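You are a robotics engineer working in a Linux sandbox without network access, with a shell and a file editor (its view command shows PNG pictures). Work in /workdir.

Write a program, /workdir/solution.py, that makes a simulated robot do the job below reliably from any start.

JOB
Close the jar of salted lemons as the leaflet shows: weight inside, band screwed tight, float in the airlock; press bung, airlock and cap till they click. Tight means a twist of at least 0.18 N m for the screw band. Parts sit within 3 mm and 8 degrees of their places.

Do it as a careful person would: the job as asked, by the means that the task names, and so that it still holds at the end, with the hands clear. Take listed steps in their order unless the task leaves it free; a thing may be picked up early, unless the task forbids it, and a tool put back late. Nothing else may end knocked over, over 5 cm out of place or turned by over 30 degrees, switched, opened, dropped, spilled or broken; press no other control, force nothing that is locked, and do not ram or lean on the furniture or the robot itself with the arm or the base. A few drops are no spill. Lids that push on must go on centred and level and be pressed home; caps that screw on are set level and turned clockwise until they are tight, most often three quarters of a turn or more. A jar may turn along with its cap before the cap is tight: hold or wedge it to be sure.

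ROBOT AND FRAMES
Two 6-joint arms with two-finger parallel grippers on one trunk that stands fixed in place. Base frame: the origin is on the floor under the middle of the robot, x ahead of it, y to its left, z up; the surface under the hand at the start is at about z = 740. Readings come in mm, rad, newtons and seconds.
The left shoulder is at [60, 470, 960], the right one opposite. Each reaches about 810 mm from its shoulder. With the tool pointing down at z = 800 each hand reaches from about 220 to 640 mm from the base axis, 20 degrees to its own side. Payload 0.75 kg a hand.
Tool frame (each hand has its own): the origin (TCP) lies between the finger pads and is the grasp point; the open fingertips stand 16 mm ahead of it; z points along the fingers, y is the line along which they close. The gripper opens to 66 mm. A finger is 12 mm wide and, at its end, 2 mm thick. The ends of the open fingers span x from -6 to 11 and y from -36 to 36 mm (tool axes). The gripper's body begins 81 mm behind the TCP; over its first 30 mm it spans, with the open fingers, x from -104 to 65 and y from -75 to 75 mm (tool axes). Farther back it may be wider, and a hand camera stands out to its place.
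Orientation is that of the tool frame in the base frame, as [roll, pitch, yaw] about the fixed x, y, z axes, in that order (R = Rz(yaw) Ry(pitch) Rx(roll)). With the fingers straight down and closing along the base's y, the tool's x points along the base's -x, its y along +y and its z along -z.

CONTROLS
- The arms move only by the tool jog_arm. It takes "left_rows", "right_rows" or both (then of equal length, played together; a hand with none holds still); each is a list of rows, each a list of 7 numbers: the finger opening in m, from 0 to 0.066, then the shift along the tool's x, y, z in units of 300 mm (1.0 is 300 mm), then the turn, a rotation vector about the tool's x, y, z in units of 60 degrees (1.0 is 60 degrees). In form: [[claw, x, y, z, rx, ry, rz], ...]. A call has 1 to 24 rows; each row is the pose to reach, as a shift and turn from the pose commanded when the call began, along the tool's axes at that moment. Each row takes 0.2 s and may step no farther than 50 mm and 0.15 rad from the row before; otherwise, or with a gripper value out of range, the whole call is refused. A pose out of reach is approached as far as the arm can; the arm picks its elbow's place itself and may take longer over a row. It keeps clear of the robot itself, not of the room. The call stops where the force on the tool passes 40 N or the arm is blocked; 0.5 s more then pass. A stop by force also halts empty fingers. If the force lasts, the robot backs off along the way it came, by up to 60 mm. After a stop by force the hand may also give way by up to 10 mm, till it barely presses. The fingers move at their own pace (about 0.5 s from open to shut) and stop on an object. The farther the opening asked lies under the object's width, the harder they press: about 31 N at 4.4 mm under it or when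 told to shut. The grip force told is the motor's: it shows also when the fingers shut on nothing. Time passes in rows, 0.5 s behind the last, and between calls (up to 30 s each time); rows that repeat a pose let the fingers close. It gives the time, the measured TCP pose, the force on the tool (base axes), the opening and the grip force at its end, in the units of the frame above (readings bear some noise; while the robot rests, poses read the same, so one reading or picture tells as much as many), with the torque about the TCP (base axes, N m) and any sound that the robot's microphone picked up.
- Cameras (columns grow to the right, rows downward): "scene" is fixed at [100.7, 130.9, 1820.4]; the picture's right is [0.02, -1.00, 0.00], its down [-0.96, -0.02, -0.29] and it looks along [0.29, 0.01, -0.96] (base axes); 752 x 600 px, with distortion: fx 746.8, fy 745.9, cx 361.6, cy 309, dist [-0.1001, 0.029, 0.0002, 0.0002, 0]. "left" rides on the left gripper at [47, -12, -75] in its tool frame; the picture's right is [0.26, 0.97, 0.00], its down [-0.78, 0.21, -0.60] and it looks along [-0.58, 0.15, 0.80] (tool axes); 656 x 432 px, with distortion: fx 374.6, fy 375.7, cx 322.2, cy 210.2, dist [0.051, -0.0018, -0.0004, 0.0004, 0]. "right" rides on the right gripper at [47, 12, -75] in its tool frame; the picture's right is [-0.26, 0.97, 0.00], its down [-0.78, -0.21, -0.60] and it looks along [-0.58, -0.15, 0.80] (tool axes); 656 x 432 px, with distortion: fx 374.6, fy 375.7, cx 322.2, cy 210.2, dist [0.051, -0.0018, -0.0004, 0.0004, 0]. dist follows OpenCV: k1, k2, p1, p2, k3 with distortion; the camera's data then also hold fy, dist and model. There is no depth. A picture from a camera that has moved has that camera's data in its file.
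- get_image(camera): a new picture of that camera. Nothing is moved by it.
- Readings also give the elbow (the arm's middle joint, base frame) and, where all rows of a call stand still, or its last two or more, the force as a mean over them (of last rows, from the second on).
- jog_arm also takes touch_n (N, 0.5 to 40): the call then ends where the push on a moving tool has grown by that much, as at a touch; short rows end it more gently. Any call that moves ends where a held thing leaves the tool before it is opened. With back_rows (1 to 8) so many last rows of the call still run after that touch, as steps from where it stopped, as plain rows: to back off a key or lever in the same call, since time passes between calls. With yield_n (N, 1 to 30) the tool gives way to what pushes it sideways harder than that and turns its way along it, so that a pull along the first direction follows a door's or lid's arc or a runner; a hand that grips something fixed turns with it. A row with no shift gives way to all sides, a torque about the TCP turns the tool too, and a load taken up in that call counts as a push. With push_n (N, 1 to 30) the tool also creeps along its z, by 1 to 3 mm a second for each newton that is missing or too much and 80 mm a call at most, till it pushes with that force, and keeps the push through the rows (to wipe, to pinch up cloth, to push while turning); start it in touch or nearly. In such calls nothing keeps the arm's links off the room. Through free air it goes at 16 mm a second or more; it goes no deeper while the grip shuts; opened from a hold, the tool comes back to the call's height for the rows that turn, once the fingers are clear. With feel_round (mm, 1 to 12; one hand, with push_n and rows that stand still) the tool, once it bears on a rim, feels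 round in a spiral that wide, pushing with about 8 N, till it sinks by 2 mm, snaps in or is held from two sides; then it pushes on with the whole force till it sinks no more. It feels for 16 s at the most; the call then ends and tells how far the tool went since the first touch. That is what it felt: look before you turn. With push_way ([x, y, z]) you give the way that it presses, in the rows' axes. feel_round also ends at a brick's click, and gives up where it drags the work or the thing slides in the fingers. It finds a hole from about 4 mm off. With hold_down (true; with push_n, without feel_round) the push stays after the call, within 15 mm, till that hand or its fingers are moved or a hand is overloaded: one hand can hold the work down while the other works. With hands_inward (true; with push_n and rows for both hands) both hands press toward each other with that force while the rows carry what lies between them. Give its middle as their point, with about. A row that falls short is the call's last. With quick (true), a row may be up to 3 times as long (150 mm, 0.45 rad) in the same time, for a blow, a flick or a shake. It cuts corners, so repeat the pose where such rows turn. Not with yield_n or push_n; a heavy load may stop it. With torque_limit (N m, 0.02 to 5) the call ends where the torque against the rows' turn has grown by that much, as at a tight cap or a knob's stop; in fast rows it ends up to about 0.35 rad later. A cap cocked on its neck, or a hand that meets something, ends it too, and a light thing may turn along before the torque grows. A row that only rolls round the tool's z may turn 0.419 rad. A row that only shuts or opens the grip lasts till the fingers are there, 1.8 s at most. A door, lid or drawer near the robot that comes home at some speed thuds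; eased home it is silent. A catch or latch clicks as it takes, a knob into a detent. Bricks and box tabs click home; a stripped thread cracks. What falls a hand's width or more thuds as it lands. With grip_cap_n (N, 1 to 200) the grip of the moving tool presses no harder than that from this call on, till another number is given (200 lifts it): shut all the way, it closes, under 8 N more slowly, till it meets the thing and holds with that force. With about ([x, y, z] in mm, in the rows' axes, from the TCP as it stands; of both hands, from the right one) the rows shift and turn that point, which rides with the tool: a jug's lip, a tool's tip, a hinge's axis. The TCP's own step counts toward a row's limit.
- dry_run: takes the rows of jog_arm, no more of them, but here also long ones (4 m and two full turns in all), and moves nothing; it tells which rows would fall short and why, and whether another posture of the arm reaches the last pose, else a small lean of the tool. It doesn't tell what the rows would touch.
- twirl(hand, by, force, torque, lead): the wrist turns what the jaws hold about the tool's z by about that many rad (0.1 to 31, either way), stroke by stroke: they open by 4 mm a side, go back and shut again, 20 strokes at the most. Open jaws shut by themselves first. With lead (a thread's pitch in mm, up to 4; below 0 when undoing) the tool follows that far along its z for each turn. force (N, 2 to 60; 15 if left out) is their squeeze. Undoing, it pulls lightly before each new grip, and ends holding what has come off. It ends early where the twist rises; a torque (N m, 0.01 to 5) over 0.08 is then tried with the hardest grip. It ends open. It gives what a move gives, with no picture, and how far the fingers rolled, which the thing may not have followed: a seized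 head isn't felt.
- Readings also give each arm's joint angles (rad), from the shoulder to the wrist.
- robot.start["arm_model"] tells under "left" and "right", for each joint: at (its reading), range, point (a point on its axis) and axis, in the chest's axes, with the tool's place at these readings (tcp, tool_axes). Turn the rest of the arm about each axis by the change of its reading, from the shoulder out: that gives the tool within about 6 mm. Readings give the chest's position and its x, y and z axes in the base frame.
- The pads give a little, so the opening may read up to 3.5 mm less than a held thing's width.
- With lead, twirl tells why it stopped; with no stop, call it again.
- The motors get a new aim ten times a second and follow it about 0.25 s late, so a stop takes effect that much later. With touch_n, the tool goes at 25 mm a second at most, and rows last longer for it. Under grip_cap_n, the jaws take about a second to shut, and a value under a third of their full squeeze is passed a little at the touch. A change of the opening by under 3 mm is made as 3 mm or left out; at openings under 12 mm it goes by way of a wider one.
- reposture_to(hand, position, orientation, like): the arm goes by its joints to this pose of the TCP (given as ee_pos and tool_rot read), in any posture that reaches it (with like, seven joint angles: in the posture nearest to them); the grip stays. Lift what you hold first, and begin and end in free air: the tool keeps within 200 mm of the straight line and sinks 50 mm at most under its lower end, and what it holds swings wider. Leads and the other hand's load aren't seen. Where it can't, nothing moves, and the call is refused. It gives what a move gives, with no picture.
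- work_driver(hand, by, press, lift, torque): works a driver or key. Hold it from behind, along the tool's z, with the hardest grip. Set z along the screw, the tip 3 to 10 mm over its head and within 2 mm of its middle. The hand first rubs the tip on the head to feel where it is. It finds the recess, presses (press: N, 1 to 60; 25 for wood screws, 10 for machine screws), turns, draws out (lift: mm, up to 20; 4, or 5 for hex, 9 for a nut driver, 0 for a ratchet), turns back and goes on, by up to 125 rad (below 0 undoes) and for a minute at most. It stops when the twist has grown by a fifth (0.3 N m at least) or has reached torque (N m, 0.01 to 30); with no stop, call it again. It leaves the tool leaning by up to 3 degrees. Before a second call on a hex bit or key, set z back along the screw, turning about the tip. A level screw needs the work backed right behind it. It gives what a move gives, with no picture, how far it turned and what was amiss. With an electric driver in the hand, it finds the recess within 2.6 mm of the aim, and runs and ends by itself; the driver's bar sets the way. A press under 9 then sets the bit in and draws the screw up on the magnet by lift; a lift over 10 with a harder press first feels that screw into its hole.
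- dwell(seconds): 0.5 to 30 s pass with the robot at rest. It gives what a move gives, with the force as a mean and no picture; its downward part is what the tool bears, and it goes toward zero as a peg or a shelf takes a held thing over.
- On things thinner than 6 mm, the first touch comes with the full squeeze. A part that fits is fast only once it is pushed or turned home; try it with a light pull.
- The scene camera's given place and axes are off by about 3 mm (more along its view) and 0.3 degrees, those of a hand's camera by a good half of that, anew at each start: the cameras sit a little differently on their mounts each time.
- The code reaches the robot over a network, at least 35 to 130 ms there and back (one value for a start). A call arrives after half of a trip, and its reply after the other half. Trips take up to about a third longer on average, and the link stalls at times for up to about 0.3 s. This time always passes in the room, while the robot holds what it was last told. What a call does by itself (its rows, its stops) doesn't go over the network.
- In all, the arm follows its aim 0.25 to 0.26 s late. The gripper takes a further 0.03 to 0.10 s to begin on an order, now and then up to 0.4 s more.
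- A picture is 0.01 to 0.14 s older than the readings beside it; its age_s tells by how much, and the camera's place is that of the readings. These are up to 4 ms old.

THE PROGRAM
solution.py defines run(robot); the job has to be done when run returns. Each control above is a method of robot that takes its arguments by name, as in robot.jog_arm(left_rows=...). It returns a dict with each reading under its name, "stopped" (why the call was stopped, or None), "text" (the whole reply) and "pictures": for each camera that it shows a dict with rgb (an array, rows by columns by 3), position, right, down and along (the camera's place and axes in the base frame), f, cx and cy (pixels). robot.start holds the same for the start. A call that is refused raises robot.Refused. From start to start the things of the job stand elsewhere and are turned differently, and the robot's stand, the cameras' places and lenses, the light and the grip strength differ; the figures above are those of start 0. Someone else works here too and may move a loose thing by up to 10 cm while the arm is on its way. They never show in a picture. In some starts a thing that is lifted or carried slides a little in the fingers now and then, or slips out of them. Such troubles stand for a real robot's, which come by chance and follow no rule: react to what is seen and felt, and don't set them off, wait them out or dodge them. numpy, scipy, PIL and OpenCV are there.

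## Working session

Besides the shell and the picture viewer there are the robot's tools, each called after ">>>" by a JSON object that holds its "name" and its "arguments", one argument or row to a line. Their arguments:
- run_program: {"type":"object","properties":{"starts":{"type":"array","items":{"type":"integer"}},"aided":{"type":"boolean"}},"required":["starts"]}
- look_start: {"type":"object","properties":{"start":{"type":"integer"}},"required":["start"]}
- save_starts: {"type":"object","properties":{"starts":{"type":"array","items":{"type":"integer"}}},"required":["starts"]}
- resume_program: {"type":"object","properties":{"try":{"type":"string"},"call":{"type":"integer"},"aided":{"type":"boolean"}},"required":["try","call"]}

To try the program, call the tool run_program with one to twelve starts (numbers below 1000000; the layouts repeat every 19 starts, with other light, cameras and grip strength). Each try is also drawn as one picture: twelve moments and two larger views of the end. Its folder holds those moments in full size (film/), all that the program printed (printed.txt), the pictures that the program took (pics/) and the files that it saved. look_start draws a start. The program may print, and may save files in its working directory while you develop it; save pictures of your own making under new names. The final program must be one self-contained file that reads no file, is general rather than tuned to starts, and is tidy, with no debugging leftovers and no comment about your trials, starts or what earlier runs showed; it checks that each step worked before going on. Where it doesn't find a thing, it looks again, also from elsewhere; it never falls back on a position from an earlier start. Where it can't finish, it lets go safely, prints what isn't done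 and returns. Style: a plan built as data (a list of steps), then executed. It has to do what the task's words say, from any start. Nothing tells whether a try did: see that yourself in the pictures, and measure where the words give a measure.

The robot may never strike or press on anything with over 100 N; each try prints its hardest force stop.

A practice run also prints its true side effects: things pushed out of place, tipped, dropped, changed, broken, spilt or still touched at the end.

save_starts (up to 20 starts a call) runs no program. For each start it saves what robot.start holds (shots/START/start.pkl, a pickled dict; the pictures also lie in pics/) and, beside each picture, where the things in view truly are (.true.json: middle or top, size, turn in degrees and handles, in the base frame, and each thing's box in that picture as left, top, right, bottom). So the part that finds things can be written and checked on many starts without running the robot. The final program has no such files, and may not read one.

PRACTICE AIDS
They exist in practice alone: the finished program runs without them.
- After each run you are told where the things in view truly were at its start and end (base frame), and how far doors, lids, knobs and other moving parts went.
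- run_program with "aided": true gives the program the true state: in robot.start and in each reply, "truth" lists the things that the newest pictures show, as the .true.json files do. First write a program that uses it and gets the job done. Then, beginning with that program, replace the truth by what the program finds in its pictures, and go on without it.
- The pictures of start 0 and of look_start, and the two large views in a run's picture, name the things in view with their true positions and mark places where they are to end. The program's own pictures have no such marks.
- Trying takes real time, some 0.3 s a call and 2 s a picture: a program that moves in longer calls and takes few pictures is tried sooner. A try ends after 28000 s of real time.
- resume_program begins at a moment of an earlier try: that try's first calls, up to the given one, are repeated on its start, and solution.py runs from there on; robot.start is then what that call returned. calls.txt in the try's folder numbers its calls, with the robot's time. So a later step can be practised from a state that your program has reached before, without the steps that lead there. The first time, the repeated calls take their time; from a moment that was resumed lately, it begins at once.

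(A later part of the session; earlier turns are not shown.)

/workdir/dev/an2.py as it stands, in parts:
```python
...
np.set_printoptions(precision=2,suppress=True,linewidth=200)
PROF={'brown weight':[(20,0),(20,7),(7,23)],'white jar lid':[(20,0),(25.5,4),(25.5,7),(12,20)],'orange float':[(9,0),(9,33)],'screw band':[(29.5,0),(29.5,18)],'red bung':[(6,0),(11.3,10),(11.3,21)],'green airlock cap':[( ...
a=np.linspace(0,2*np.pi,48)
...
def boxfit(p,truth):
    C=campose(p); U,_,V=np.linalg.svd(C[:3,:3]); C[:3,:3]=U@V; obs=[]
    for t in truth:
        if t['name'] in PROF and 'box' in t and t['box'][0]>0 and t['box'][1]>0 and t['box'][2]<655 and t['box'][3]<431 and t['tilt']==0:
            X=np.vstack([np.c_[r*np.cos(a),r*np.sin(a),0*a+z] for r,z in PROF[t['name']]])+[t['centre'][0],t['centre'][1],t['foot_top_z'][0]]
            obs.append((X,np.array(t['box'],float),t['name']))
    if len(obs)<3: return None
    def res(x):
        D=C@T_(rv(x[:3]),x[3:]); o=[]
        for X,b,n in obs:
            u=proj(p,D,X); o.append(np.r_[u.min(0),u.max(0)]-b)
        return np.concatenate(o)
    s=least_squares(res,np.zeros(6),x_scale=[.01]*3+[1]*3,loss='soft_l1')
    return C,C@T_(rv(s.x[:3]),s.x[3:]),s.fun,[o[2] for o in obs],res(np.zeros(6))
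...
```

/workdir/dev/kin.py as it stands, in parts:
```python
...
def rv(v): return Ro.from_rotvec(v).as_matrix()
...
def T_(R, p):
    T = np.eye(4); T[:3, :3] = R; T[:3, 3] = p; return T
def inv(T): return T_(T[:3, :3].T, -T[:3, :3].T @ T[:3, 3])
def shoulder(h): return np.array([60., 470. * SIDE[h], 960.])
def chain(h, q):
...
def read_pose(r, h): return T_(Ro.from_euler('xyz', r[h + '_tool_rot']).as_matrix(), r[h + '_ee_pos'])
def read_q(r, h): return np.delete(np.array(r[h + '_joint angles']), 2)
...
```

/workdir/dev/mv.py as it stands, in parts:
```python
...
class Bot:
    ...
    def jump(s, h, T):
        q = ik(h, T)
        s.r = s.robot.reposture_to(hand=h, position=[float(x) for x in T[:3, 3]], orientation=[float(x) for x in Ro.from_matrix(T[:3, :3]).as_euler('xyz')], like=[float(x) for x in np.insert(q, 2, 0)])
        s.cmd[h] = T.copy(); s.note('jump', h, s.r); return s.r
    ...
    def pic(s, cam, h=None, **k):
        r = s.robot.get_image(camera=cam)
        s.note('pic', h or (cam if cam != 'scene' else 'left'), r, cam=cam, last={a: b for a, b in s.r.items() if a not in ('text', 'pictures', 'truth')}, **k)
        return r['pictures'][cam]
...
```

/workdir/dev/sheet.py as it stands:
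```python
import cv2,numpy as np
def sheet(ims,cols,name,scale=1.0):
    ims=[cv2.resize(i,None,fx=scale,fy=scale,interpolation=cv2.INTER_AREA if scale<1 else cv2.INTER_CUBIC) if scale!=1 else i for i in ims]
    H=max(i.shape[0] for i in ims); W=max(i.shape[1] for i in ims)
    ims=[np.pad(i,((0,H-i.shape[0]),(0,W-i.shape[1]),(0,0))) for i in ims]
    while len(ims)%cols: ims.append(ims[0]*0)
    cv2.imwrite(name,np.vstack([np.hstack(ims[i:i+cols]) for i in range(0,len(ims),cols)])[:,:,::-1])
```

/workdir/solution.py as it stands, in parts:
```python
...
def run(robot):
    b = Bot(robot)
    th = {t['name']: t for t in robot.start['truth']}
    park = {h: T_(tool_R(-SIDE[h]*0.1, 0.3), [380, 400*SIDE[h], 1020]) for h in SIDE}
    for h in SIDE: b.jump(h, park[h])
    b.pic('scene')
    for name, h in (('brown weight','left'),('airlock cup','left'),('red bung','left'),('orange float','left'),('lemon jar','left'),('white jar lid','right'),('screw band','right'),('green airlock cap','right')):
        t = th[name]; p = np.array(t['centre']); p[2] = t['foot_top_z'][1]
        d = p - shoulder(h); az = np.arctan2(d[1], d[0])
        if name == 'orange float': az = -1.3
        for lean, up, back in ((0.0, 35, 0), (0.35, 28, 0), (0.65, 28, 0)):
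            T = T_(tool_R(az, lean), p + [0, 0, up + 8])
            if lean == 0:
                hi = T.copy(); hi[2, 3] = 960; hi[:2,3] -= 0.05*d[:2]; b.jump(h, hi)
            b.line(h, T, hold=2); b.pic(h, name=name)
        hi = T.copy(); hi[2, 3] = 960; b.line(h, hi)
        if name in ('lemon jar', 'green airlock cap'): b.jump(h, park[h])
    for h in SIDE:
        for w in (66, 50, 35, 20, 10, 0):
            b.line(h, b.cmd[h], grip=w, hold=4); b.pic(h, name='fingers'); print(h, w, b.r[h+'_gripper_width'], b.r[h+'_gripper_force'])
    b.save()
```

View /workdir/tmp/a.png

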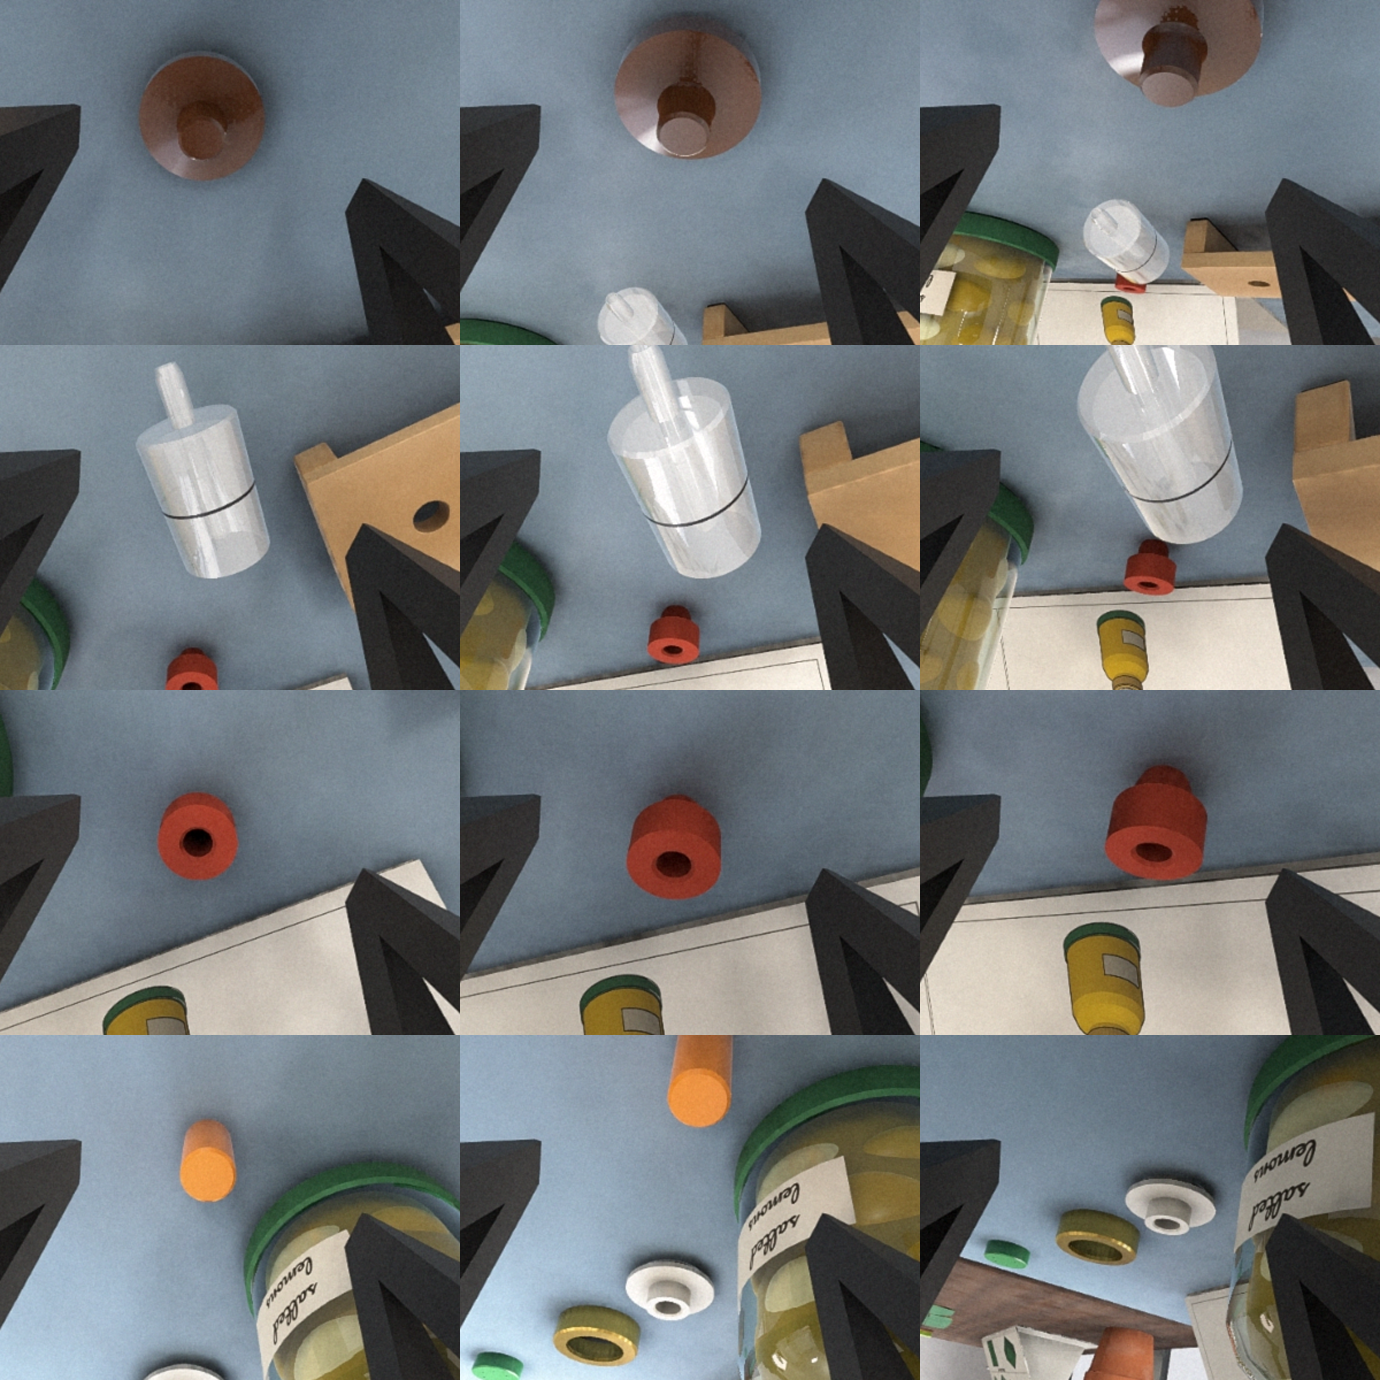

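View /workdir/tmp/b.png

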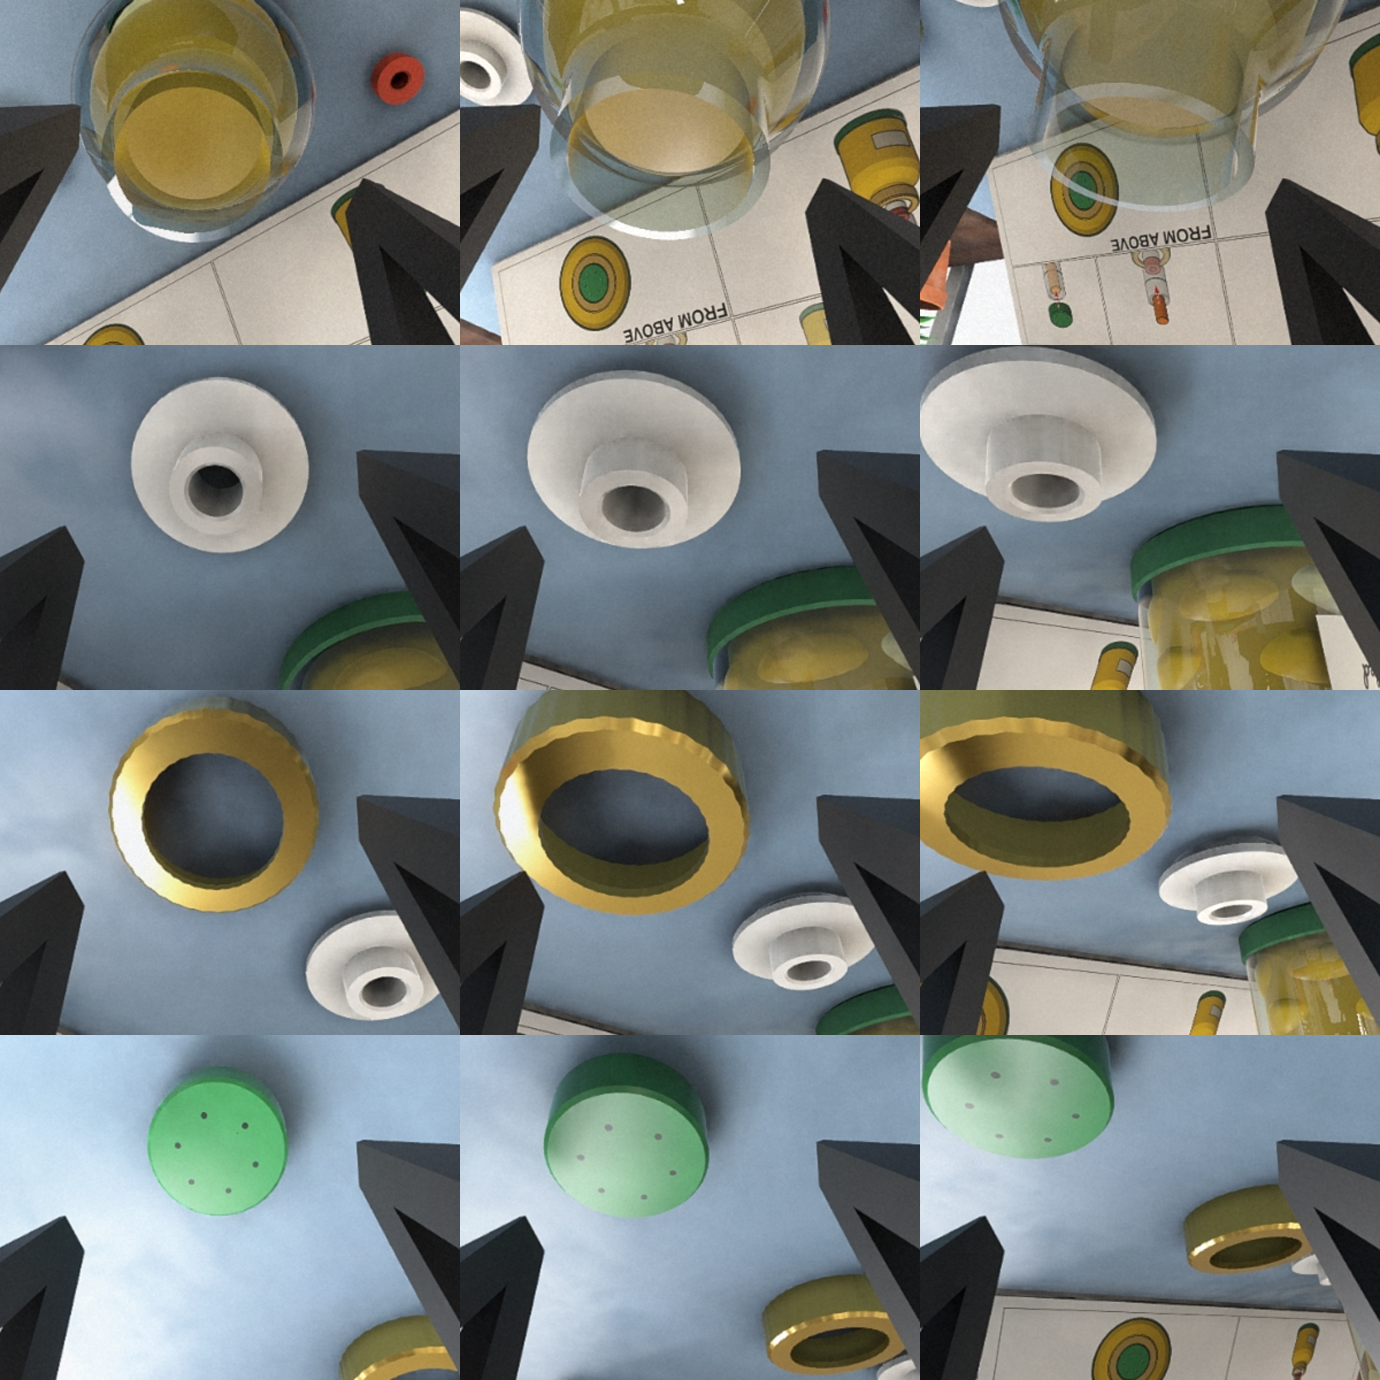

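```bash
cd /workdir
cat > dev/vis.py <<'EOF'
import numpy as np, cv2
from kin import *

class Shape:
    def __init__(s, outline, rings, sides, solid=True):
        s.outline = np.array(outline, float); s.rings = np.array(rings, float); s.sides = np.array(sides, float).reshape(-1, 4)
        s.radius, s.z0, s.z1 = s.outline[:, 0].max(), s.outline[:, 1].min(), s.outline[:, 1].max()
        g = np.zeros((int((s.z1 - s.z0) * 4) + 9, int(s.radius * 4) + 9), np.uint8)
        poly = s.outline.copy(); poly[poly[:, 0] == 0, 0] = -2
        cv2.fillPoly(g, [np.round((poly + [1, 1 - s.z0]) * 4 * 16).astype(np.int32)], 1, shift=4)
        s.core = cv2.erode(g, np.ones((3, 3), np.uint8)).astype(bool); s.solid = solid
    def blocks(s, P, eye):
        d = eye - P; L = np.linalg.norm(d, axis=1, keepdims=True); d /= L
        c = np.array([0, 0, (s.z0 + s.z1) / 2]); rad = np.hypot(s.radius, (s.z1 - s.z0) / 2)
        mid = ((c - P) * d).sum(1, keepdims=True)
        t0, t1 = np.maximum(mid - rad, 0.8), np.minimum(mid + rad, L)
        t = t0 + np.maximum(t1 - t0, 0) * np.linspace(0, 1, 48) ** 1.5
        Q = P[:, None] + t[..., None] * d[:, None]
        i = np.clip(((Q[..., 2] - s.z0 + 1) * 4 + .5).astype(int), 0, s.core.shape[0] - 1)
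        j = np.clip(((np.hypot(Q[..., 0], Q[..., 1]) + 1) * 4 + .5).astype(int), 0, s.core.shape[1] - 1)
        return s.core[i, j].any(1)
    def edges(s, eye, step):
        P, Tn, K = [], [], []
        for k, (r, z) in enumerate(s.rings[:, :2]):
            n = int(np.clip(2 * np.pi * r / step, 12, 120)); a = np.arange(n) * 2 * np.pi / n
            P.append(np.c_[r * np.cos(a), r * np.sin(a), 0 * a + z]); Tn.append(np.c_[-np.sin(a), np.cos(a), 0 * a]); K.append(np.full(n, k))
        rho, az = np.hypot(eye[0], eye[1]), np.arctan2(eye[1], eye[0])
        for k, (r0, z0, r1, z1) in enumerate(s.sides):
            m = (r1 - r0) / (z1 - z0); c = (r0 + m * (eye[2] - z0)) / max(rho, 1e-6)
            if abs(c) >= 1: continue
            n = int(np.clip(abs(z1 - z0) * rho / np.linalg.norm(eye) / step, 1, 40)); t = (np.arange(n) + .5) / n
            for sg in (-1, 1):
                a = az + sg * np.arccos(c); r = r0 + t * (r1 - r0)
                P.append(np.c_[r * np.cos(a), r * np.sin(a), z0 + t * (z1 - z0)]); Tn.append(np.tile([m * np.cos(a), m * np.sin(a), 1], (n, 1))); K.append(np.full(n, 100 + k))
        P, Tn, K = np.vstack(P), np.vstack(Tn), np.concatenate(K)
        ok = ~s.blocks(P, eye) if s.solid else np.ones(len(P), bool)
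        return P[ok], Tn[ok], K[ok]

class Pic:
    def __init__(s, p):
        U, _, V = np.linalg.svd(np.c_[p['right'], p['down'], p['along']])
        s.pose = T_(U @ V, p['position']); s.rgb = p['rgb']; s.h, s.w = s.rgb.shape[:2]
        s.f = np.array([p['f'], p.get('fy', p['f'])]); s.c = np.array([p['cx'], p['cy']]); s.k = np.array(p.get('dist', np.zeros(5)), float)
        s.img = cv2.GaussianBlur(np.log(s.rgb.astype(np.float32) + 25), (0, 0), 0.7)
    def px(s, Y):
        z = np.maximum(Y[..., 2], 1.); x = np.clip(Y[..., 0] / z, -1.5, 1.5); y = np.clip(Y[..., 1] / z, -1.5, 1.5); r2 = x * x + y * y; k = s.k
        g = 1 + k[0] * r2 + k[1] * r2 * r2
        return np.stack([x * g + 2 * k[2] * x * y + k[3] * (r2 + 2 * x * x), y * g + k[2] * (r2 + 2 * y * y) + 2 * k[3] * x * y], -1) * s.f + s.c
    def ray(s, u):
        K = np.array([[s.f[0], 0, s.c[0]], [0, s.f[1], s.c[1]], [0, 0, 1]])
        x = cv2.undistortPoints(np.asarray(u, float).reshape(-1, 1, 2), K, s.k).reshape(-1, 2)
        return np.c_[x, np.ones(len(x))]
    def across(s, u, n, reach):
        o = np.arange(-reach - 1, reach + 1.01, 0.5, dtype=np.float32); t = np.c_[-n[:, 1], n[:, 0]]; acc = 0
        for a in (-1.5, 0, 1.5):
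            m = ((u + a * t)[:, None] + o[:, None] * n[:, None]).astype(np.float32)
            acc = acc + cv2.remap(s.img, m[..., 0], m[..., 1], cv2.INTER_LINEAR, borderMode=cv2.BORDER_REPLICATE)
        return np.linalg.norm(acc[:, 4:] - acc[:, :-4], axis=2) / 3
def app(T, P): return P @ T[:3, :3].T + T[:3, 3]
def cyl(r, z0, z1): return [r, z0, r, z1]
SH = dict(
 weight=Shape([(0,0),(20,0),(20,6),(7,8),(7,23),(0,23)], [(20,0.5),(20,6),(6.6,23)], [cyl(20,0,6),cyl(7,9,22)]),
 lid=Shape([(7,0),(20,0),(20,5),(25.5,5),(25.5,8),(12,8),(12,20),(7,20)], [(25.5,5),(25.5,8),(12,20),(7,20),(12,8)], [cyl(12,8,20)]),
 band=Shape([(26,0),(29.5,0),(29.5,17),(28.5,18),(19.5,18),(19.5,16),(26,16)], [(29.5,0),(29,17.5),(19.5,18)], [cyl(29.5,0,17)]),
 bung=Shape([(4,0),(6.5,0),(7,10),(11.3,10),(11.3,21),(4,21)], [(6.5,0),(11.3,10),(11.3,21),(4.2,21)], [cyl(11.3,10,21),[6.5,0,7,10]]),
 float=Shape([(0,0),(9,0),(9,33),(0,33)], [(9,0),(9,32.5)], [cyl(9,0,33)]),
 cap=Shape([(0,0),(19.5,0),(19.5,12),(18.5,13),(0,13)], [(19.5,0),(19,12.6)], [cyl(19.5,0,12)]),
 jar=Shape([(0,0),(47,0),(47,12),(44,12),(44,90),(25,115),(25,135),(22,135),(22,110),(0,110)], [(47,0),(47,12)], [cyl(47,0,12)]),
 cup=Shape([(0,0),(4,0),(4,20),(16,20),(16,62),(0,62)], [(16,20),(16,62),(16,46),(3.5,0)], [cyl(16,20,62),cyl(4,2,20)]),
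)
NAMES = {'lemon jar':'jar','brown weight':'weight','white jar lid':'lid','orange float':'float','screw band':'band','red bung':'bung','airlock cup':'cup','green airlock cap':'cap'}
def truth_pose(t):
    c = np.array(t['centre']); 
    if t['tilt'] < 2: return T_(np.eye(3), [c[0], c[1], t['foot_top_z'][0]])
    return None
def outline_px(pic, shape, T, steppx=4.):
    """T: object pose in camera frame"""
    eye = inv(T)[:3, 3]
    P, Tn, K = shape.edges(eye, steppx * np.linalg.norm(eye - [0, 0, shape.z1 / 2]) / pic.f[0])
    Y = app(T, P); u = pic.px(Y); t = pic.px(Y + 0.2 * Tn @ T[:3, :3].T) - u
    n = np.c_[t[:, 1], -t[:, 0]] / (np.linalg.norm(t, axis=1, keepdims=True) + 1e-9)
    ok = (u[:, 0] > 2) & (u[:, 1] > 2) & (u[:, 0] < pic.w - 3) & (u[:, 1] < pic.h - 3) & (Y[:, 2] > 20)
    return P[ok], u[ok], n[ok], K[ok]
def draw(pic, items, scale=1, img=None):
    im = cv2.resize(pic.rgb, None, fx=scale, fy=scale, interpolation=cv2.INTER_CUBIC) if img is None else img
    for shape, T in items:
        for u in outline_px(pic, shape, T, 5.)[1]: cv2.circle(im, tuple(np.round(((u + .5) * scale - .5) * 16).astype(int)), 14, (255, 0, 255), -1, cv2.LINE_AA, 4)
    return im
def solve(pic, model, sig, reach=(12, 5, 2.5, 2), rng=np.random.default_rng(0), mask=None, tries=1500, x0=None):
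    """model(x) -> list of (shape, pose in camera); x has prior N(0,sig)"""
    sig = np.array(sig, float); x = np.zeros(len(sig)) if x0 is None else np.array(x0, float)
    for K in reach:
        its = model(x); S = [outline_px(pic, sh, T) for sh, T in its]
        u, n = np.vstack([a[1] for a in S]), np.vstack([a[2] for a in S])
        if len(u) < 8: return x, 0, None
        J = np.zeros((len(u), len(x)))
        for k in range(len(x)):
            d = np.zeros(len(x)); d[k] = sig[k] * 1e-3
            J[:, k] = ((np.vstack([pic.px(app(T, a[0])) for a, (sh, T) in zip(S, model(x + d))]) - u) * n).sum(1) / d[k]
        g = pic.across(u, n, K); g = g / (g + 0.12)
        if mask is not None: g *= ~mask[u[:, 1].astype(int), u[:, 0].astype(int)][:, None]
        o = np.arange(g.shape[1]) * .5 - K; ii = np.arange(len(u)); dx = np.zeros(len(x))
        if K > 3:
            gs = cv2.GaussianBlur(g, (0, 0), sigmaX=K / 4, sigmaY=0.01); gs = gs - gs.mean(1, keepdims=True); gs[:, [0, -1]] = 0
            C = np.linalg.inv(J.T @ J / len(u) / (K / 2) ** 2 * 2 + np.diag(1 / sig ** 2)); Lc = np.linalg.cholesky(C)
            for sc in (1.2, .6, .3, .15):
                D = dx + rng.normal(size=(tries, len(x))) @ Lc.T * sc; D[0] = dx
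                v = gs[ii, np.clip((D @ J.T + K) * 2 + .5, 0, len(o) - 1).astype(int)].sum(1) - 0.5 * (((x + D) / sig) ** 2).sum(1) * .3
                dx = D[np.argmax(v)]
        pk = (g[:, 1:-1] >= g[:, :-2]) & (g[:, 1:-1] > g[:, 2:]); den = g[:, :-2] - 2 * g[:, 1:-1] + g[:, 2:]
        pos = o[1:-1] + .25 * (g[:, :-2] - g[:, 2:]) / np.minimum(den, -1e-6)
        for w in (1.5, 1.0, 0.7, 0.7):
            wt = pk * g[:, 1:-1] ** 2 / (1 + ((pos - (J @ dx)[:, None]) / w) ** 2) ** 2
            j = wt.argmax(1); W = wt[ii, j] * 2; e = np.where(W > 0, pos[ii, j], 0)
            H = J.T @ (J * W[:, None]) + np.diag(1 / sig ** 2)
            dx = np.linalg.solve(H, J.T @ (W * e) - x / sig ** 2)
        x = x + dx
    res = e - J @ dx
    return x, float(np.mean(g[ii, j + 1] * (np.abs(res) < 1) * (W > 0))), dict(H=H, res=res, W=W, S=S)
EOF
cat > dev/an3.py <<'EOF'
import sys; sys.path.insert(0,'/workdir/dev')
from vis import *; from sheet import sheet
import pickle
np.set_printoptions(precision=2,suppress=True,linewidth=200)
L=pickle.load(open('runs/004_start16/log.pkl','rb'))
P=[e for e in L if e['kind']=='pic' and e['cam']!='scene']
ims=[]
for i in (1,2,7,8,9,10,16,17,19,20,22,23):
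    e=P[i]; pic=Pic(e['r']['pictures'][e['cam']]); t=[t for t in e['r']['truth'] if t['name']==e['name']][0]; n=NAMES[e['name']]
    T0=inv(pic.pose)@truth_pose(t)
    m=lambda x:[(SH[n],T0@T_(rv([x[3],x[4],0]),x[:3]))]
    x,sc,info=solve(pic,m,[8,8,8,.05,.05],reach=(50,30,15,8,4,2.5,2))
    print(n,x[:3],np.degrees(x[3:]),sc)
    c=pic.px(app(m(x)[0][1],np.array([[0,0,SH[n].z1/2]])))[0]; im=draw(pic,m(x),2); a=int(max(0,c[1]*2-190)); b=int(c[0]*2-230)
    ims.append(im[a:a+380,b:b+460])
sheet(ims,3,'tmp/a.png')
EOF
python3 dev/an3.py
```

```text
weight [ 3.54 -4.66  2.27] [-2.99 -3.73] 0.4300670921802521
weight [ 3.7  -0.77  5.21] [-2.89 -4.82] 0.4893852770328522
bung [ 0.45 -3.25  1.52] [-1.84 -1.33] 0.5758281350135803
bung [2.21 0.5  3.12] [-1.31 -1.96] 0.5661895871162415
float [ -2.94 -10.21  -0.48] [-2.72 -0.06] 0.7035444974899292
float [ 1.48 -7.68  0.37] [-1.58 -0.62] 0.6702733039855957
lid [  1.35 -11.26   0.47] [3.98 0.58] 0.47041600942611694
lid [-9.3  -1.24  7.95] [-0.21 -2.2 ] 0.12695664167404175
band [  2.3  -11.52   0.27] [3.46 0.81] 0.4726281762123108
band [  7.24 -18.29  -1.04] [3.32 1.15] 0.43713706731796265
cap [ -0.01 -12.21   1.98] [1.07 3.86] 0.547332763671875
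cap [-7.53 17.26 -4.49] [2.01 0.56] 0.16328318417072296
```

View /workdir/tmp/a.png

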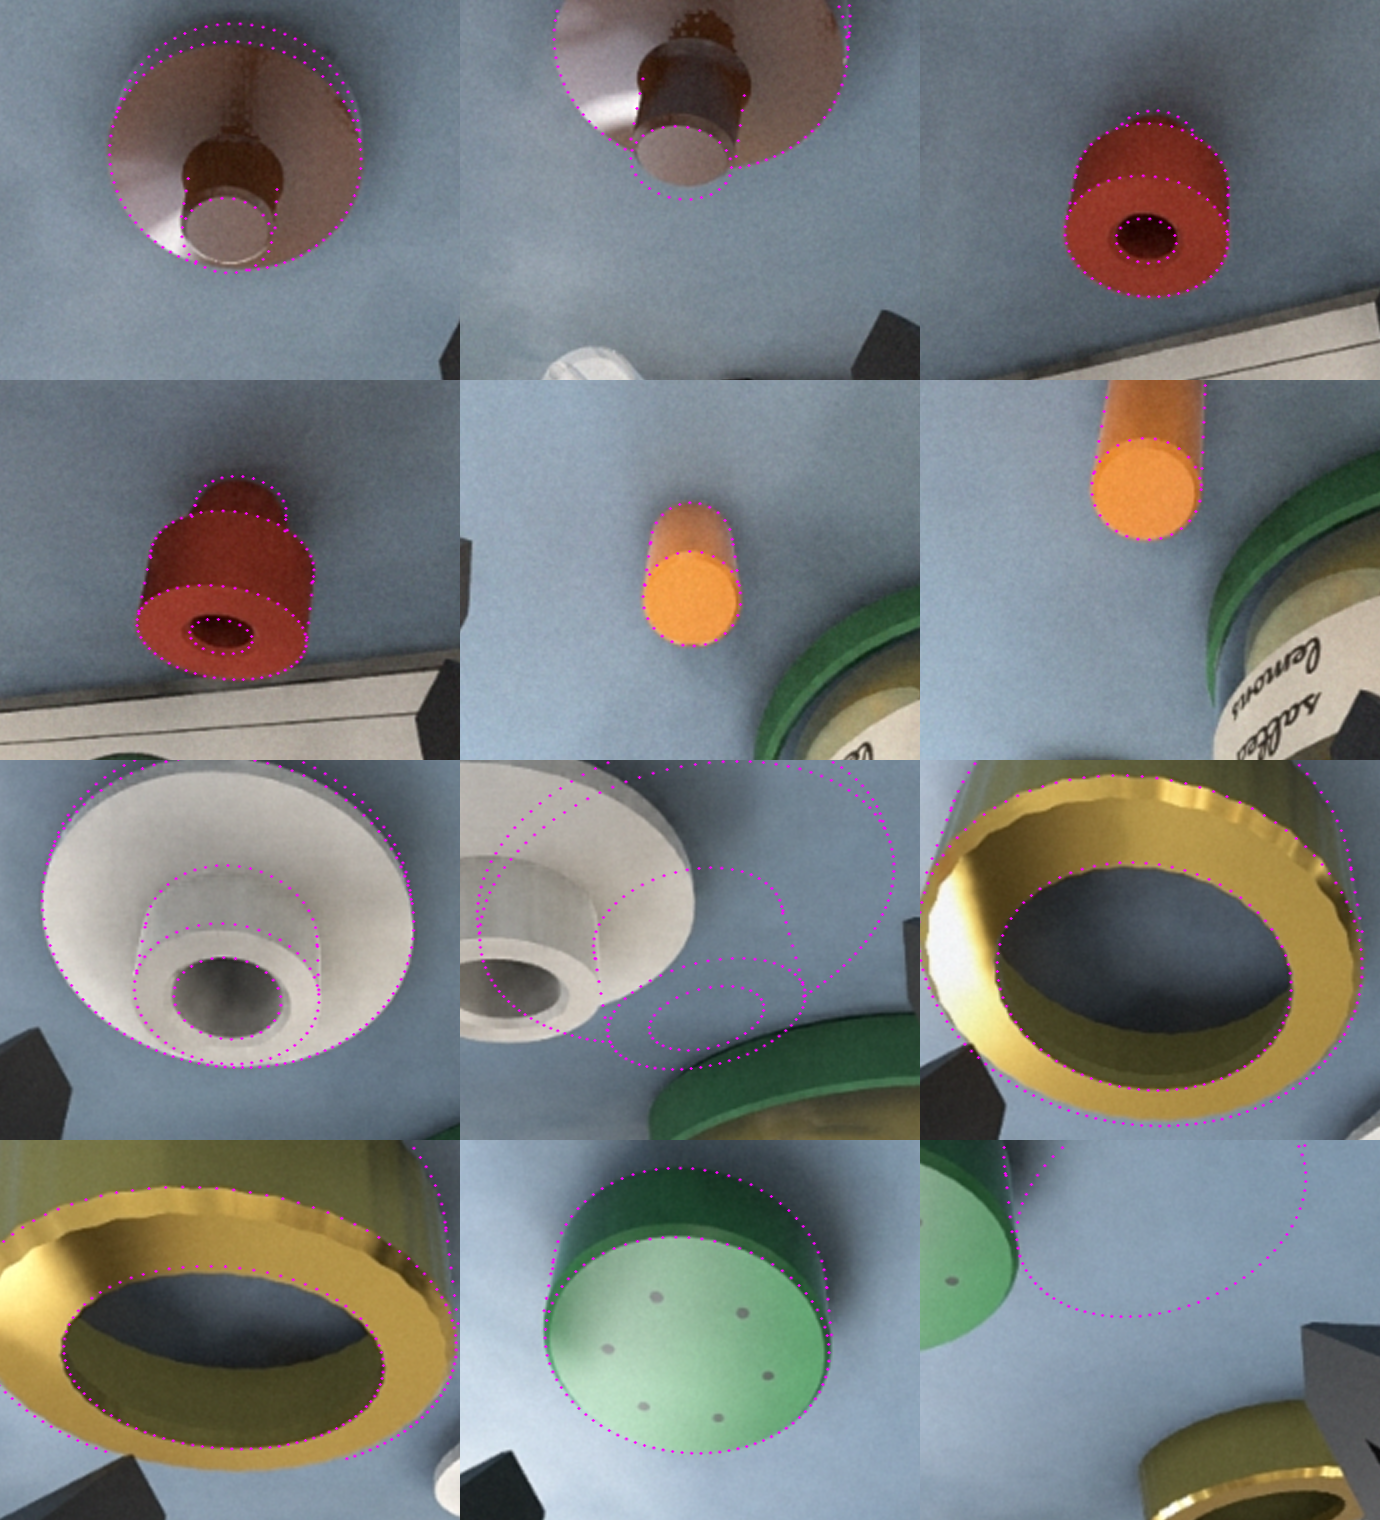

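```bash
cd /workdir; cat >> dev/vis.py <<'EOF'
def field(pic):
    if not hasattr(pic, 'F'):
        gx, gy = cv2.Sobel(pic.img, -1, 1, 0) / 4, cv2.Sobel(pic.img, -1, 0, 1) / 4
        a, b, m = (gx * gx - gy * gy).sum(2), 2 * (gx * gy).sum(2), np.sqrt((gx * gx + gy * gy).sum(2))
        pic.F = np.dstack([a, b]) / (m * (m + 0.12) + 1e-6)[..., None]
    return pic.F
def shift_search(pic, u, n, reach, blur=1.5, mask=None):
    F = field(pic) if mask is None else field(pic) * ~mask[..., None]
    F = np.pad(cv2.GaussianBlur(F, (0, 0), blur), ((reach, reach), (reach, reach), (0, 0)))
    i = np.round(u).astype(int); lo, hi = i.min(0), i.max(0) + 1
    t = np.zeros((hi[1] - lo[1], hi[0] - lo[0], 2), np.float32)
    np.add.at(t, (i[:, 1] - lo[1], i[:, 0] - lo[0]), np.c_[n[:, 0] ** 2 - n[:, 1] ** 2, 2 * n[:, 0] * n[:, 1]])
    m = cv2.matchTemplate(F[lo[1]:hi[1] + 2 * reach, lo[0]:hi[0] + 2 * reach], t, cv2.TM_CCORR) / len(u)
    j = np.unravel_index(m.argmax(), m.shape)
    return np.array([j[1] - reach, j[0] - reach], float), m[j]
def finger_mask(h):
    m = np.zeros((432, 656), np.uint8)
    L = np.array([[0, 92], [203, 86], [205, 132], [30, 432], [0, 432]]); R = np.array([[447, 150], [656, 270], [656, 432], [470, 432], [428, 185]])
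    for p in (L, R):
        if h == 'right': p = p * [-1, 1] + [644, 0]; p[p[:, 0] == 644, 0] = 656
        cv2.fillPoly(m, [p.astype(np.int32)], 1)
    return m.astype(bool)
def cam_fit(pic, truth, mask, sig=(.06, .06, .06, 15, 15, 15)):
    objs = [(SH[NAMES[t['name']]], truth_pose(t)) for t in truth if t['name'] in NAMES and truth_pose(t) is not None]
    mid = np.array([0, 0, 250.]); Ci = inv(pic.pose)
    def G(x): R = rv(x[:3]); return T_(R, x[3:] + mid - R @ mid) @ Ci
    model = lambda x: [(s, G(x) @ T) for s, T in objs]
    best = (-1,)
    for roll in np.arange(-.09, .091, .03):
      for dz in (-10, 0, 10):
        x = np.array([0, 0, roll, 0, 0, dz]); S = [outline_px(pic, s, T) for s, T in model(x)]
        u, n = np.vstack([a[1] for a in S]), np.vstack([a[2] for a in S])
        if len(u) < 30: return None
        d, v = shift_search(pic, u, n, 60, 2.5, mask)
        if v > best[0]: x[3:5] = d / pic.f * 280; best = (v, x)
    x, sc, info = solve(pic, model, sig, x0=best[1], mask=mask, reach=(10, 6, 4, 2.5, 2))
    if info is None: return None
    return inv(G(x)), sc, info, model(x), x
EOF
cat > dev/an4.py <<'EOF'
import sys; sys.path.insert(0,'/workdir/dev')
from vis import *; from sheet import sheet
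import pickle
np.set_printoptions(precision=1,suppress=True,linewidth=200)
L=pickle.load(open(sys.argv[1]+'/log.pkl','rb')); out=[]; ims=[]
for e in L:
    if e['kind']!='pic' or e['cam']=='scene': continue
    h=e['cam']; pic=Pic(e['r']['pictures'][h])
    f=cam_fit(pic,e['r']['truth'],finger_mask(h))
    if f is None: continue
    D,sc,info,its,x=f
    T=read_pose(e['last'],h); Tt=D@inv(pic.pose)@T
    sd=np.degrees(np.sqrt(np.diag(np.linalg.inv(info['H']))[:3]))
    good=np.sum((np.abs(info['res'])<1)&(info['W']>0.3))
    out.append(dict(h=h,q=read_q(e['last'],h),T=T,C=pic.pose,D=D,sc=sc,H=info['H'],good=good,x=x,cmd=e['cmd']))
    if len(out)%3==0: print(h[0],np.round(read_q(e['last'],h),2),'%.2f'%sc,good,sd,'rot(base)',np.degrees(vr((Tt@inv(T))[:3,:3])),'tcp',Tt[:3,3]-T[:3,3])
    ims.append(draw(pic,its))
pickle.dump(out,open(sys.argv[1]+'/cams.pkl','wb'))
sheet(ims[::22],2,'tmp/a.png')
EOF
time python3 dev/an4.py runs/003_start16
```

```text
l [ 0.6  0.3  1.5  0.   1.2 -1.6] 0.54 213 [0.1 0.2 0.1] rot(base) [2.3 0.5 0.8] tcp [ 1.9  4.9 -1.3]
l [ 0.8 -0.4  2.3  0.2  0.8 -0.1] 0.54 193 [0.3 0.2 0.2] rot(base) [1.8 0.1 0.4] tcp [-2.3  6.2 -7.5]
l [ 1.1 -0.2  2.2 -0.1  0.7  0.8] 0.49 181 [0.2 0.1 0.1] rot(base) [ 1.5 -0.5  0.5] tcp [ 2.3  6.8 -4.6]
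l [ 0.7 -0.1  1.9  0.   1.1 -0.7] 0.64 239 [0.2 0.2 0.2] rot(base) [ 1.6 -1.4  0.7] tcp [-5.3  8.3 -6.6]
l [0.9 0.4 1.2 0.  1.3 1.4] 0.60 67 [1.2 0.3 0.4] rot(base) [ 0.7 -0.6  0.3] tcp [-4.7  9.6  9.2]
l [1.  0.4 1.3 0.  1.5 0.5] 0.34 139 [0.4 0.3 0.2] rot(base) [ 3.3 -0.8  1.2] tcp [ 2.2  2.6 -0.3]
l [ 0.9  0.2  1.8 -0.1  1.  -0.5] 0.60 265 [0.2 0.2 0.1] rot(base) [ 1.4 -1.8  0.7] tcp [-2.7  7.6 -5.2]
l [ 1.2  0.1  2.  -0.1  0.7  1.5] 0.51 213 [0.1 0.1 0. ] rot(base) [ 1.5 -0.8  0.5] tcp [ 1.9  6.4 -4.1]
l [ 1.3  0.6  1.  -0.   1.4  1.4] 0.45 203 [0.2 0.1 0. ] rot(base) [ 1.4 -0.4  1.4] tcp [7.3 8.8 0.3]
l [ 0.8  0.4  1.4 -0.1  1.3 -0.9] 0.54 238 [0.2 0.4 0.2] rot(base) [ 1.6 -1.8  1. ] tcp [-2.7  7.4 -2.2]
l [ 0.7 -0.5  2.3  0.2  0.9 -0.8] 0.69 228 [0.2 0.2 0.2] rot(base) [ 1.6 -0.3  0.4] tcp [ -3.7   8.  -10.5]
l [1.  0.6 1.  0.1 1.5 1. ] 0.61 196 [0.2 0.1 0.1] rot(base) [3.2 0.  1.6] tcp [ 4.3  2.3 -0.4]
l [ 1.2 -0.2  2.2 -0.5  0.7 -0.4] 0.71 208 [0.2 0.2 0.3] rot(base) [2.2 1.1 1.2] tcp [ 7.5  6.6 10.2]
l [ 0.7 -0.   2.  -0.2  0.7 -1.4] 0.51 196 [0.1 0.2 0.2] rot(base) [ 1.6 -0.8  0.7] tcp [-2.8  5.7 -1.4]
r [ 0.9  0.1  1.7 -0.1  1.1 -1.3] 0.60 230 [0.1 0.3 0.2] rot(base) [-4.4 -2.1  5. ] tcp [8.9 7.7 3.4]
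r [1.  0.3 1.8 0.1 0.5 2. ] 0.63 260 [0.2 0.3 0.1] rot(base) [-3.9 -4.6  5.5] tcp [-1.2 13.6 -2. ]
r [ 1.2  0.   1.8 -0.1  1.1  0.1] 0.56 202 [0.3 0.2 0.1] rot(base) [-2.5 -3.1  5. ] tcp [ 9.4 11.5  7. ]
r [ 1.1  0.4  1.3 -0.1  1.2  0.4] 0.47 112 [0.3 0.3 0.2] rot(base) [-3.3 -3.3  4.7] tcp [ 6.2 11.2  3.2]
r [ 1.1 -0.4  2.3 -0.4  0.7 -0.2] 0.57 166 [0.3 0.2 0.2] rot(base) [-3.5 -2.7  5.5] tcp [ 9.3 13.6 11.4]
r [1.1 0.4 1.4 0.1 1.4 0.4] 0.54 232 [0.2 0.2 0.1] rot(base) [-2.7 -3.6  4.6] tcp [ 4.6  8.2 -1.6]
r [ 0.7 -0.1  2.   0.   1.2 -0.5] 0.60 278 [0.2 0.1 0.1] rot(base) [-4.3 -1.9  5.7] tcp [7.2 3.6 4.5]
r [ 0.7 -0.2  2.  -0.   1.4 -0.5] 0.66 238 [0.2 0.2 0.1] rot(base) [-4.7 -1.4  5. ] tcp [9.9 2.3 8.8]
r [1.  0.3 1.6 0.3 0.8 1.4] 0.42 197 [0.4 0.3 0.1] rot(base) [-2.1 -3.9  5.7] tcp [ 5.3  4.6 -3.4]
r [ 0.6  0.2  1.7 -0.   1.2 -1.3] 0.56 245 [0.1 0.3 0.2] rot(base) [-5.2 -5.1  5.4] tcp [-6.6  4.3  3.4]
r [ 0.8 -0.1  2.   0.   1.1 -0.4] 0.60 256 [0.2 0.1 0.1] rot(base) [-4.  -2.   5.6] tcp [7.4 6.2 7.8]
r [1.  0.4 1.5 0.3 0.6 1.8] 0.52 212 [0.2 0.3 0.1] rot(base) [-2.6 -5.4  5.1] tcp [-4.9  8.9 -1.7]
r [1.1 0.4 1.5 0.2 1.  0.7] 0.49 212 [0.2 0.1 0. ] rot(base) [-2.6 -3.3  5. ] tcp [ 4.4  8.9 -2.2]
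r [ 0.8  0.   1.8  0.   0.9 -0.9] 0.56 171 [0.2 0.2 0.2] rot(base) [-4.5 -1.9  5.1] tcp [11.5 10.1 -1.1]
r [1.2 0.8 0.7 0.  1.7 0.9] 0.56 238 [0.3 0.1 0. ] rot(base) [-1.6 -5.3  3.4] tcp [-1.1  6.5 -3.8]
real	0m36.617s
user	0m49.638s
sys	0m0.278s
```

```bash
cd /workdir; cat > dev/an5.py <<'EOF'
import sys; sys.path.insert(0,'/workdir/dev')
from vis import *
import pickle
from scipy.optimize import least_squares
np.set_printoptions(precision=2,suppress=True,linewidth=200)
O=pickle.load(open(sys.argv[1]+'/cams.pkl','rb'))
def grav(h,q):
    T,a,p=chain(h,q); g=np.array([0,0,-1.])
    ms=[(1,(p[1]+p[2])/2,0.8),(2,p[2]+(p[3]-p[2])*.45,1.0),(5,app(T,np.array([[-15,0,-120.]]))[0],1.0)]
    return np.array([sum(m*a[j]@np.cross(c-p[j],g) for k,c,m in ms if k>=j) for j in range(6)])*9.81e-3
mid=np.array([0,0,250.])
for h in SIDE:
    D=[o for o in O if o['h']==h and o['sc']>0.45 and o['good']>150]
    for o in D: o['qq']=ik(h,o['T'],o['q']); o['g']=grav(h,o['qq']); o['M']=inv(o['T'])@o['C']; o['e']=ik(h,o['cmd'],o['qq'])-o['qq']
    for name,use in (('offs',[0]),('offs+cam',[0,1]),('+flex',[0,1,2]),('+play',[0,1,3]),('+flex+play',[0,1,2,3]),('+gain',[0,1,4]),('+err',[0,1,5]),('+base',[0,1,6]),('+harm',[0,1,4,7]),('all',[0,1,2,3,4,5,6,7])):
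        def pred(x,o):
            X=np.zeros((8,6)); X[use]=x.reshape(-1,6); q=o['qq']
            dq=X[0]*.03+X[2]*o['g']*np.array([0,.005,.005,.02,.02,.02])+X[3]*np.tanh(o['g']/.05)*.01+X[4]*(q-[1,0,1.6,0,1,0])*.02+X[5]*o['e']*.5+X[7]*.02*(q-[1,0,1.6,0,1,0])**2
            B=T_(np.eye(3),shoulder(h)); B=B@T_(rv(X[6,:3]*.01),X[6,3:]*3)@inv(B)
            return B@fk(h,q+dq)@o['M']@T_(rv(X[1,:3]*.003),X[1,3:]*1.5)
        def err(x,o):
            E=inv(pred(x,o))@o['D']; return np.r_[vr(E[:3,:3]),E[:3,3]+E[:3,:3]@mid-mid]
        def res(x):
            return np.concatenate([np.linalg.cholesky(np.linalg.inv(np.linalg.inv(o['H'])*4+np.diag([.002]*3+[.6]*3)**2)).T@err(x,o) for o in D]+[x])
        s=least_squares(res,np.zeros(6*len(use)),loss='soft_l1')
        E=np.array([err(s.x,o) for o in D])
        print(h,len(D),name,'cost %.0f'%s.cost,'mad rot',np.degrees(np.median(abs(E[:,:3]),0))*1.48,'pos',np.median(abs(E[:,3:]),0)*1.48)
        if name in('offs+cam','+flex+play','all'): print(s.x.reshape(-1,6))
EOF
time python3 dev/an5.py runs/003_start16
```

```text
left 36 offs cost 149 mad rot [1.09 0.92 0.97] pos [2.41 2.28 1.57]
left 36 offs+cam cost 131 mad rot [0.95 0.83 0.86] pos [2.62 2.26 0.81]
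[[ 0.09 -0.3   0.32 -1.07  0.64  0.86]
 [ 0.77  0.42  0.15  0.4  -0.5   1.79]]
left 36 +flex cost 109 mad rot [1.05 0.96 0.85] pos [2.27 2.19 0.94]
left 36 +play cost 128 mad rot [1.01 0.84 0.87] pos [2.32 2.1  0.85]
left 36 +flex+play cost 108 mad rot [1.   0.97 0.84] pos [2.22 2.29 0.91]
[[ 0.07 -0.06 -0.48 -1.04  0.85  0.83]
 [ 0.23  0.39  0.16  0.3  -0.55  1.61]
 [-0.   -0.1   0.95  0.06  0.58  0.01]
 [ 0.   -0.02 -0.15  0.1  -0.62  0.06]]
left 36 +gain cost 109 mad rot [1.14 1.   0.9 ] pos [2.25 1.91 0.94]
left 36 +err cost 124 mad rot [0.99 0.93 0.78] pos [2.38 1.91 1.08]
left 36 +base cost 94 mad rot [0.94 0.81 0.78] pos [2.01 1.36 1.05]
left 36 +harm cost 106 mad rot [1.08 1.   0.82] pos [2.31 1.89 0.98]
left 36 all cost 86 mad rot [0.91 0.83 0.72] pos [1.67 1.66 0.93]
[[ 0.22 -0.84 -0.32 -0.99  0.92  1.  ]
 [-0.16  0.12  0.    0.04 -0.2  -0.18]
 [-0.    0.25  0.85  0.23  0.13  0.13]
 [ 0.   -0.22 -0.1   0.   -0.3   0.15]
 [-0.18 -0.36  0.07  0.12  0.12 -0.07]
 [-0.07 -0.12 -0.08 -0.23 -0.01 -0.21]
 [ 0.83 -0.17 -0.07  1.14 -0.09 -1.76]
 [-0.04 -0.24  0.1   0.41  0.19 -0.  ]]
right 37 offs cost 294 mad rot [1.75 0.86 0.63] pos [3.29 2.29 3.2 ]
right 37 offs+cam cost 164 mad rot [1.4  0.86 0.6 ] pos [1.12 1.73 2.94]
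[[ 1.16  0.48 -0.7  -2.98  0.2  -1.02]
 [ 1.47  1.13  0.34  1.83  0.8   1.32]]
right 37 +flex cost 143 mad rot [1.22 0.84 0.51] pos [1.46 1.62 2.67]
right 37 +play cost 160 mad rot [1.35 0.88 0.68] pos [0.99 1.54 2.91]
right 37 +flex+play cost 140 mad rot [1.12 0.91 0.52] pos [1.63 1.63 2.59]
[[ 1.12  1.23 -0.59 -2.94  0.25 -1.04]
 [ 0.54  1.7   0.48  1.12  1.41 -1.19]
 [ 0.   -0.29 -0.56 -0.02 -0.77 -0.13]
 [ 0.    0.27 -0.17 -0.18  0.31  0.07]]
right 37 +gain cost 141 mad rot [1.19 0.94 0.57] pos [1.39 1.34 2.58]
right 37 +err cost 157 mad rot [1.36 0.85 0.58] pos [1.34 1.64 2.86]
right 37 +base cost 122 mad rot [0.84 0.79 0.42] pos [1.06 1.14 1.85]
right 37 +harm cost 136 mad rot [1.07 0.96 0.48] pos [0.87 1.3  2.7 ]
right 37 all cost 102 mad rot [0.57 0.76 0.31] pos [1.21 1.07 1.64]
[[ 0.76  0.33 -0.68 -2.97 -0.21 -1.27]
 [ 0.27  0.86  0.32  0.7   0.18  0.14]
 [ 0.    0.49 -0.29 -0.22 -0.61  0.04]
 [ 0.    0.1  -0.19 -0.08  0.44  0.05]
 [-0.53 -1.17  0.17  0.01  0.07 -0.06]
 [ 0.01 -0.07 -0.11 -0.1  -0.12 -0.16]
 [-1.3   1.93  0.21 -0.95  0.73  3.96]
 [-0.26 -0.05  0.03  0.26 -0.17 -0.04]]
real	0m25.712s
user	0m28.603s
sys	0m0.056s
```

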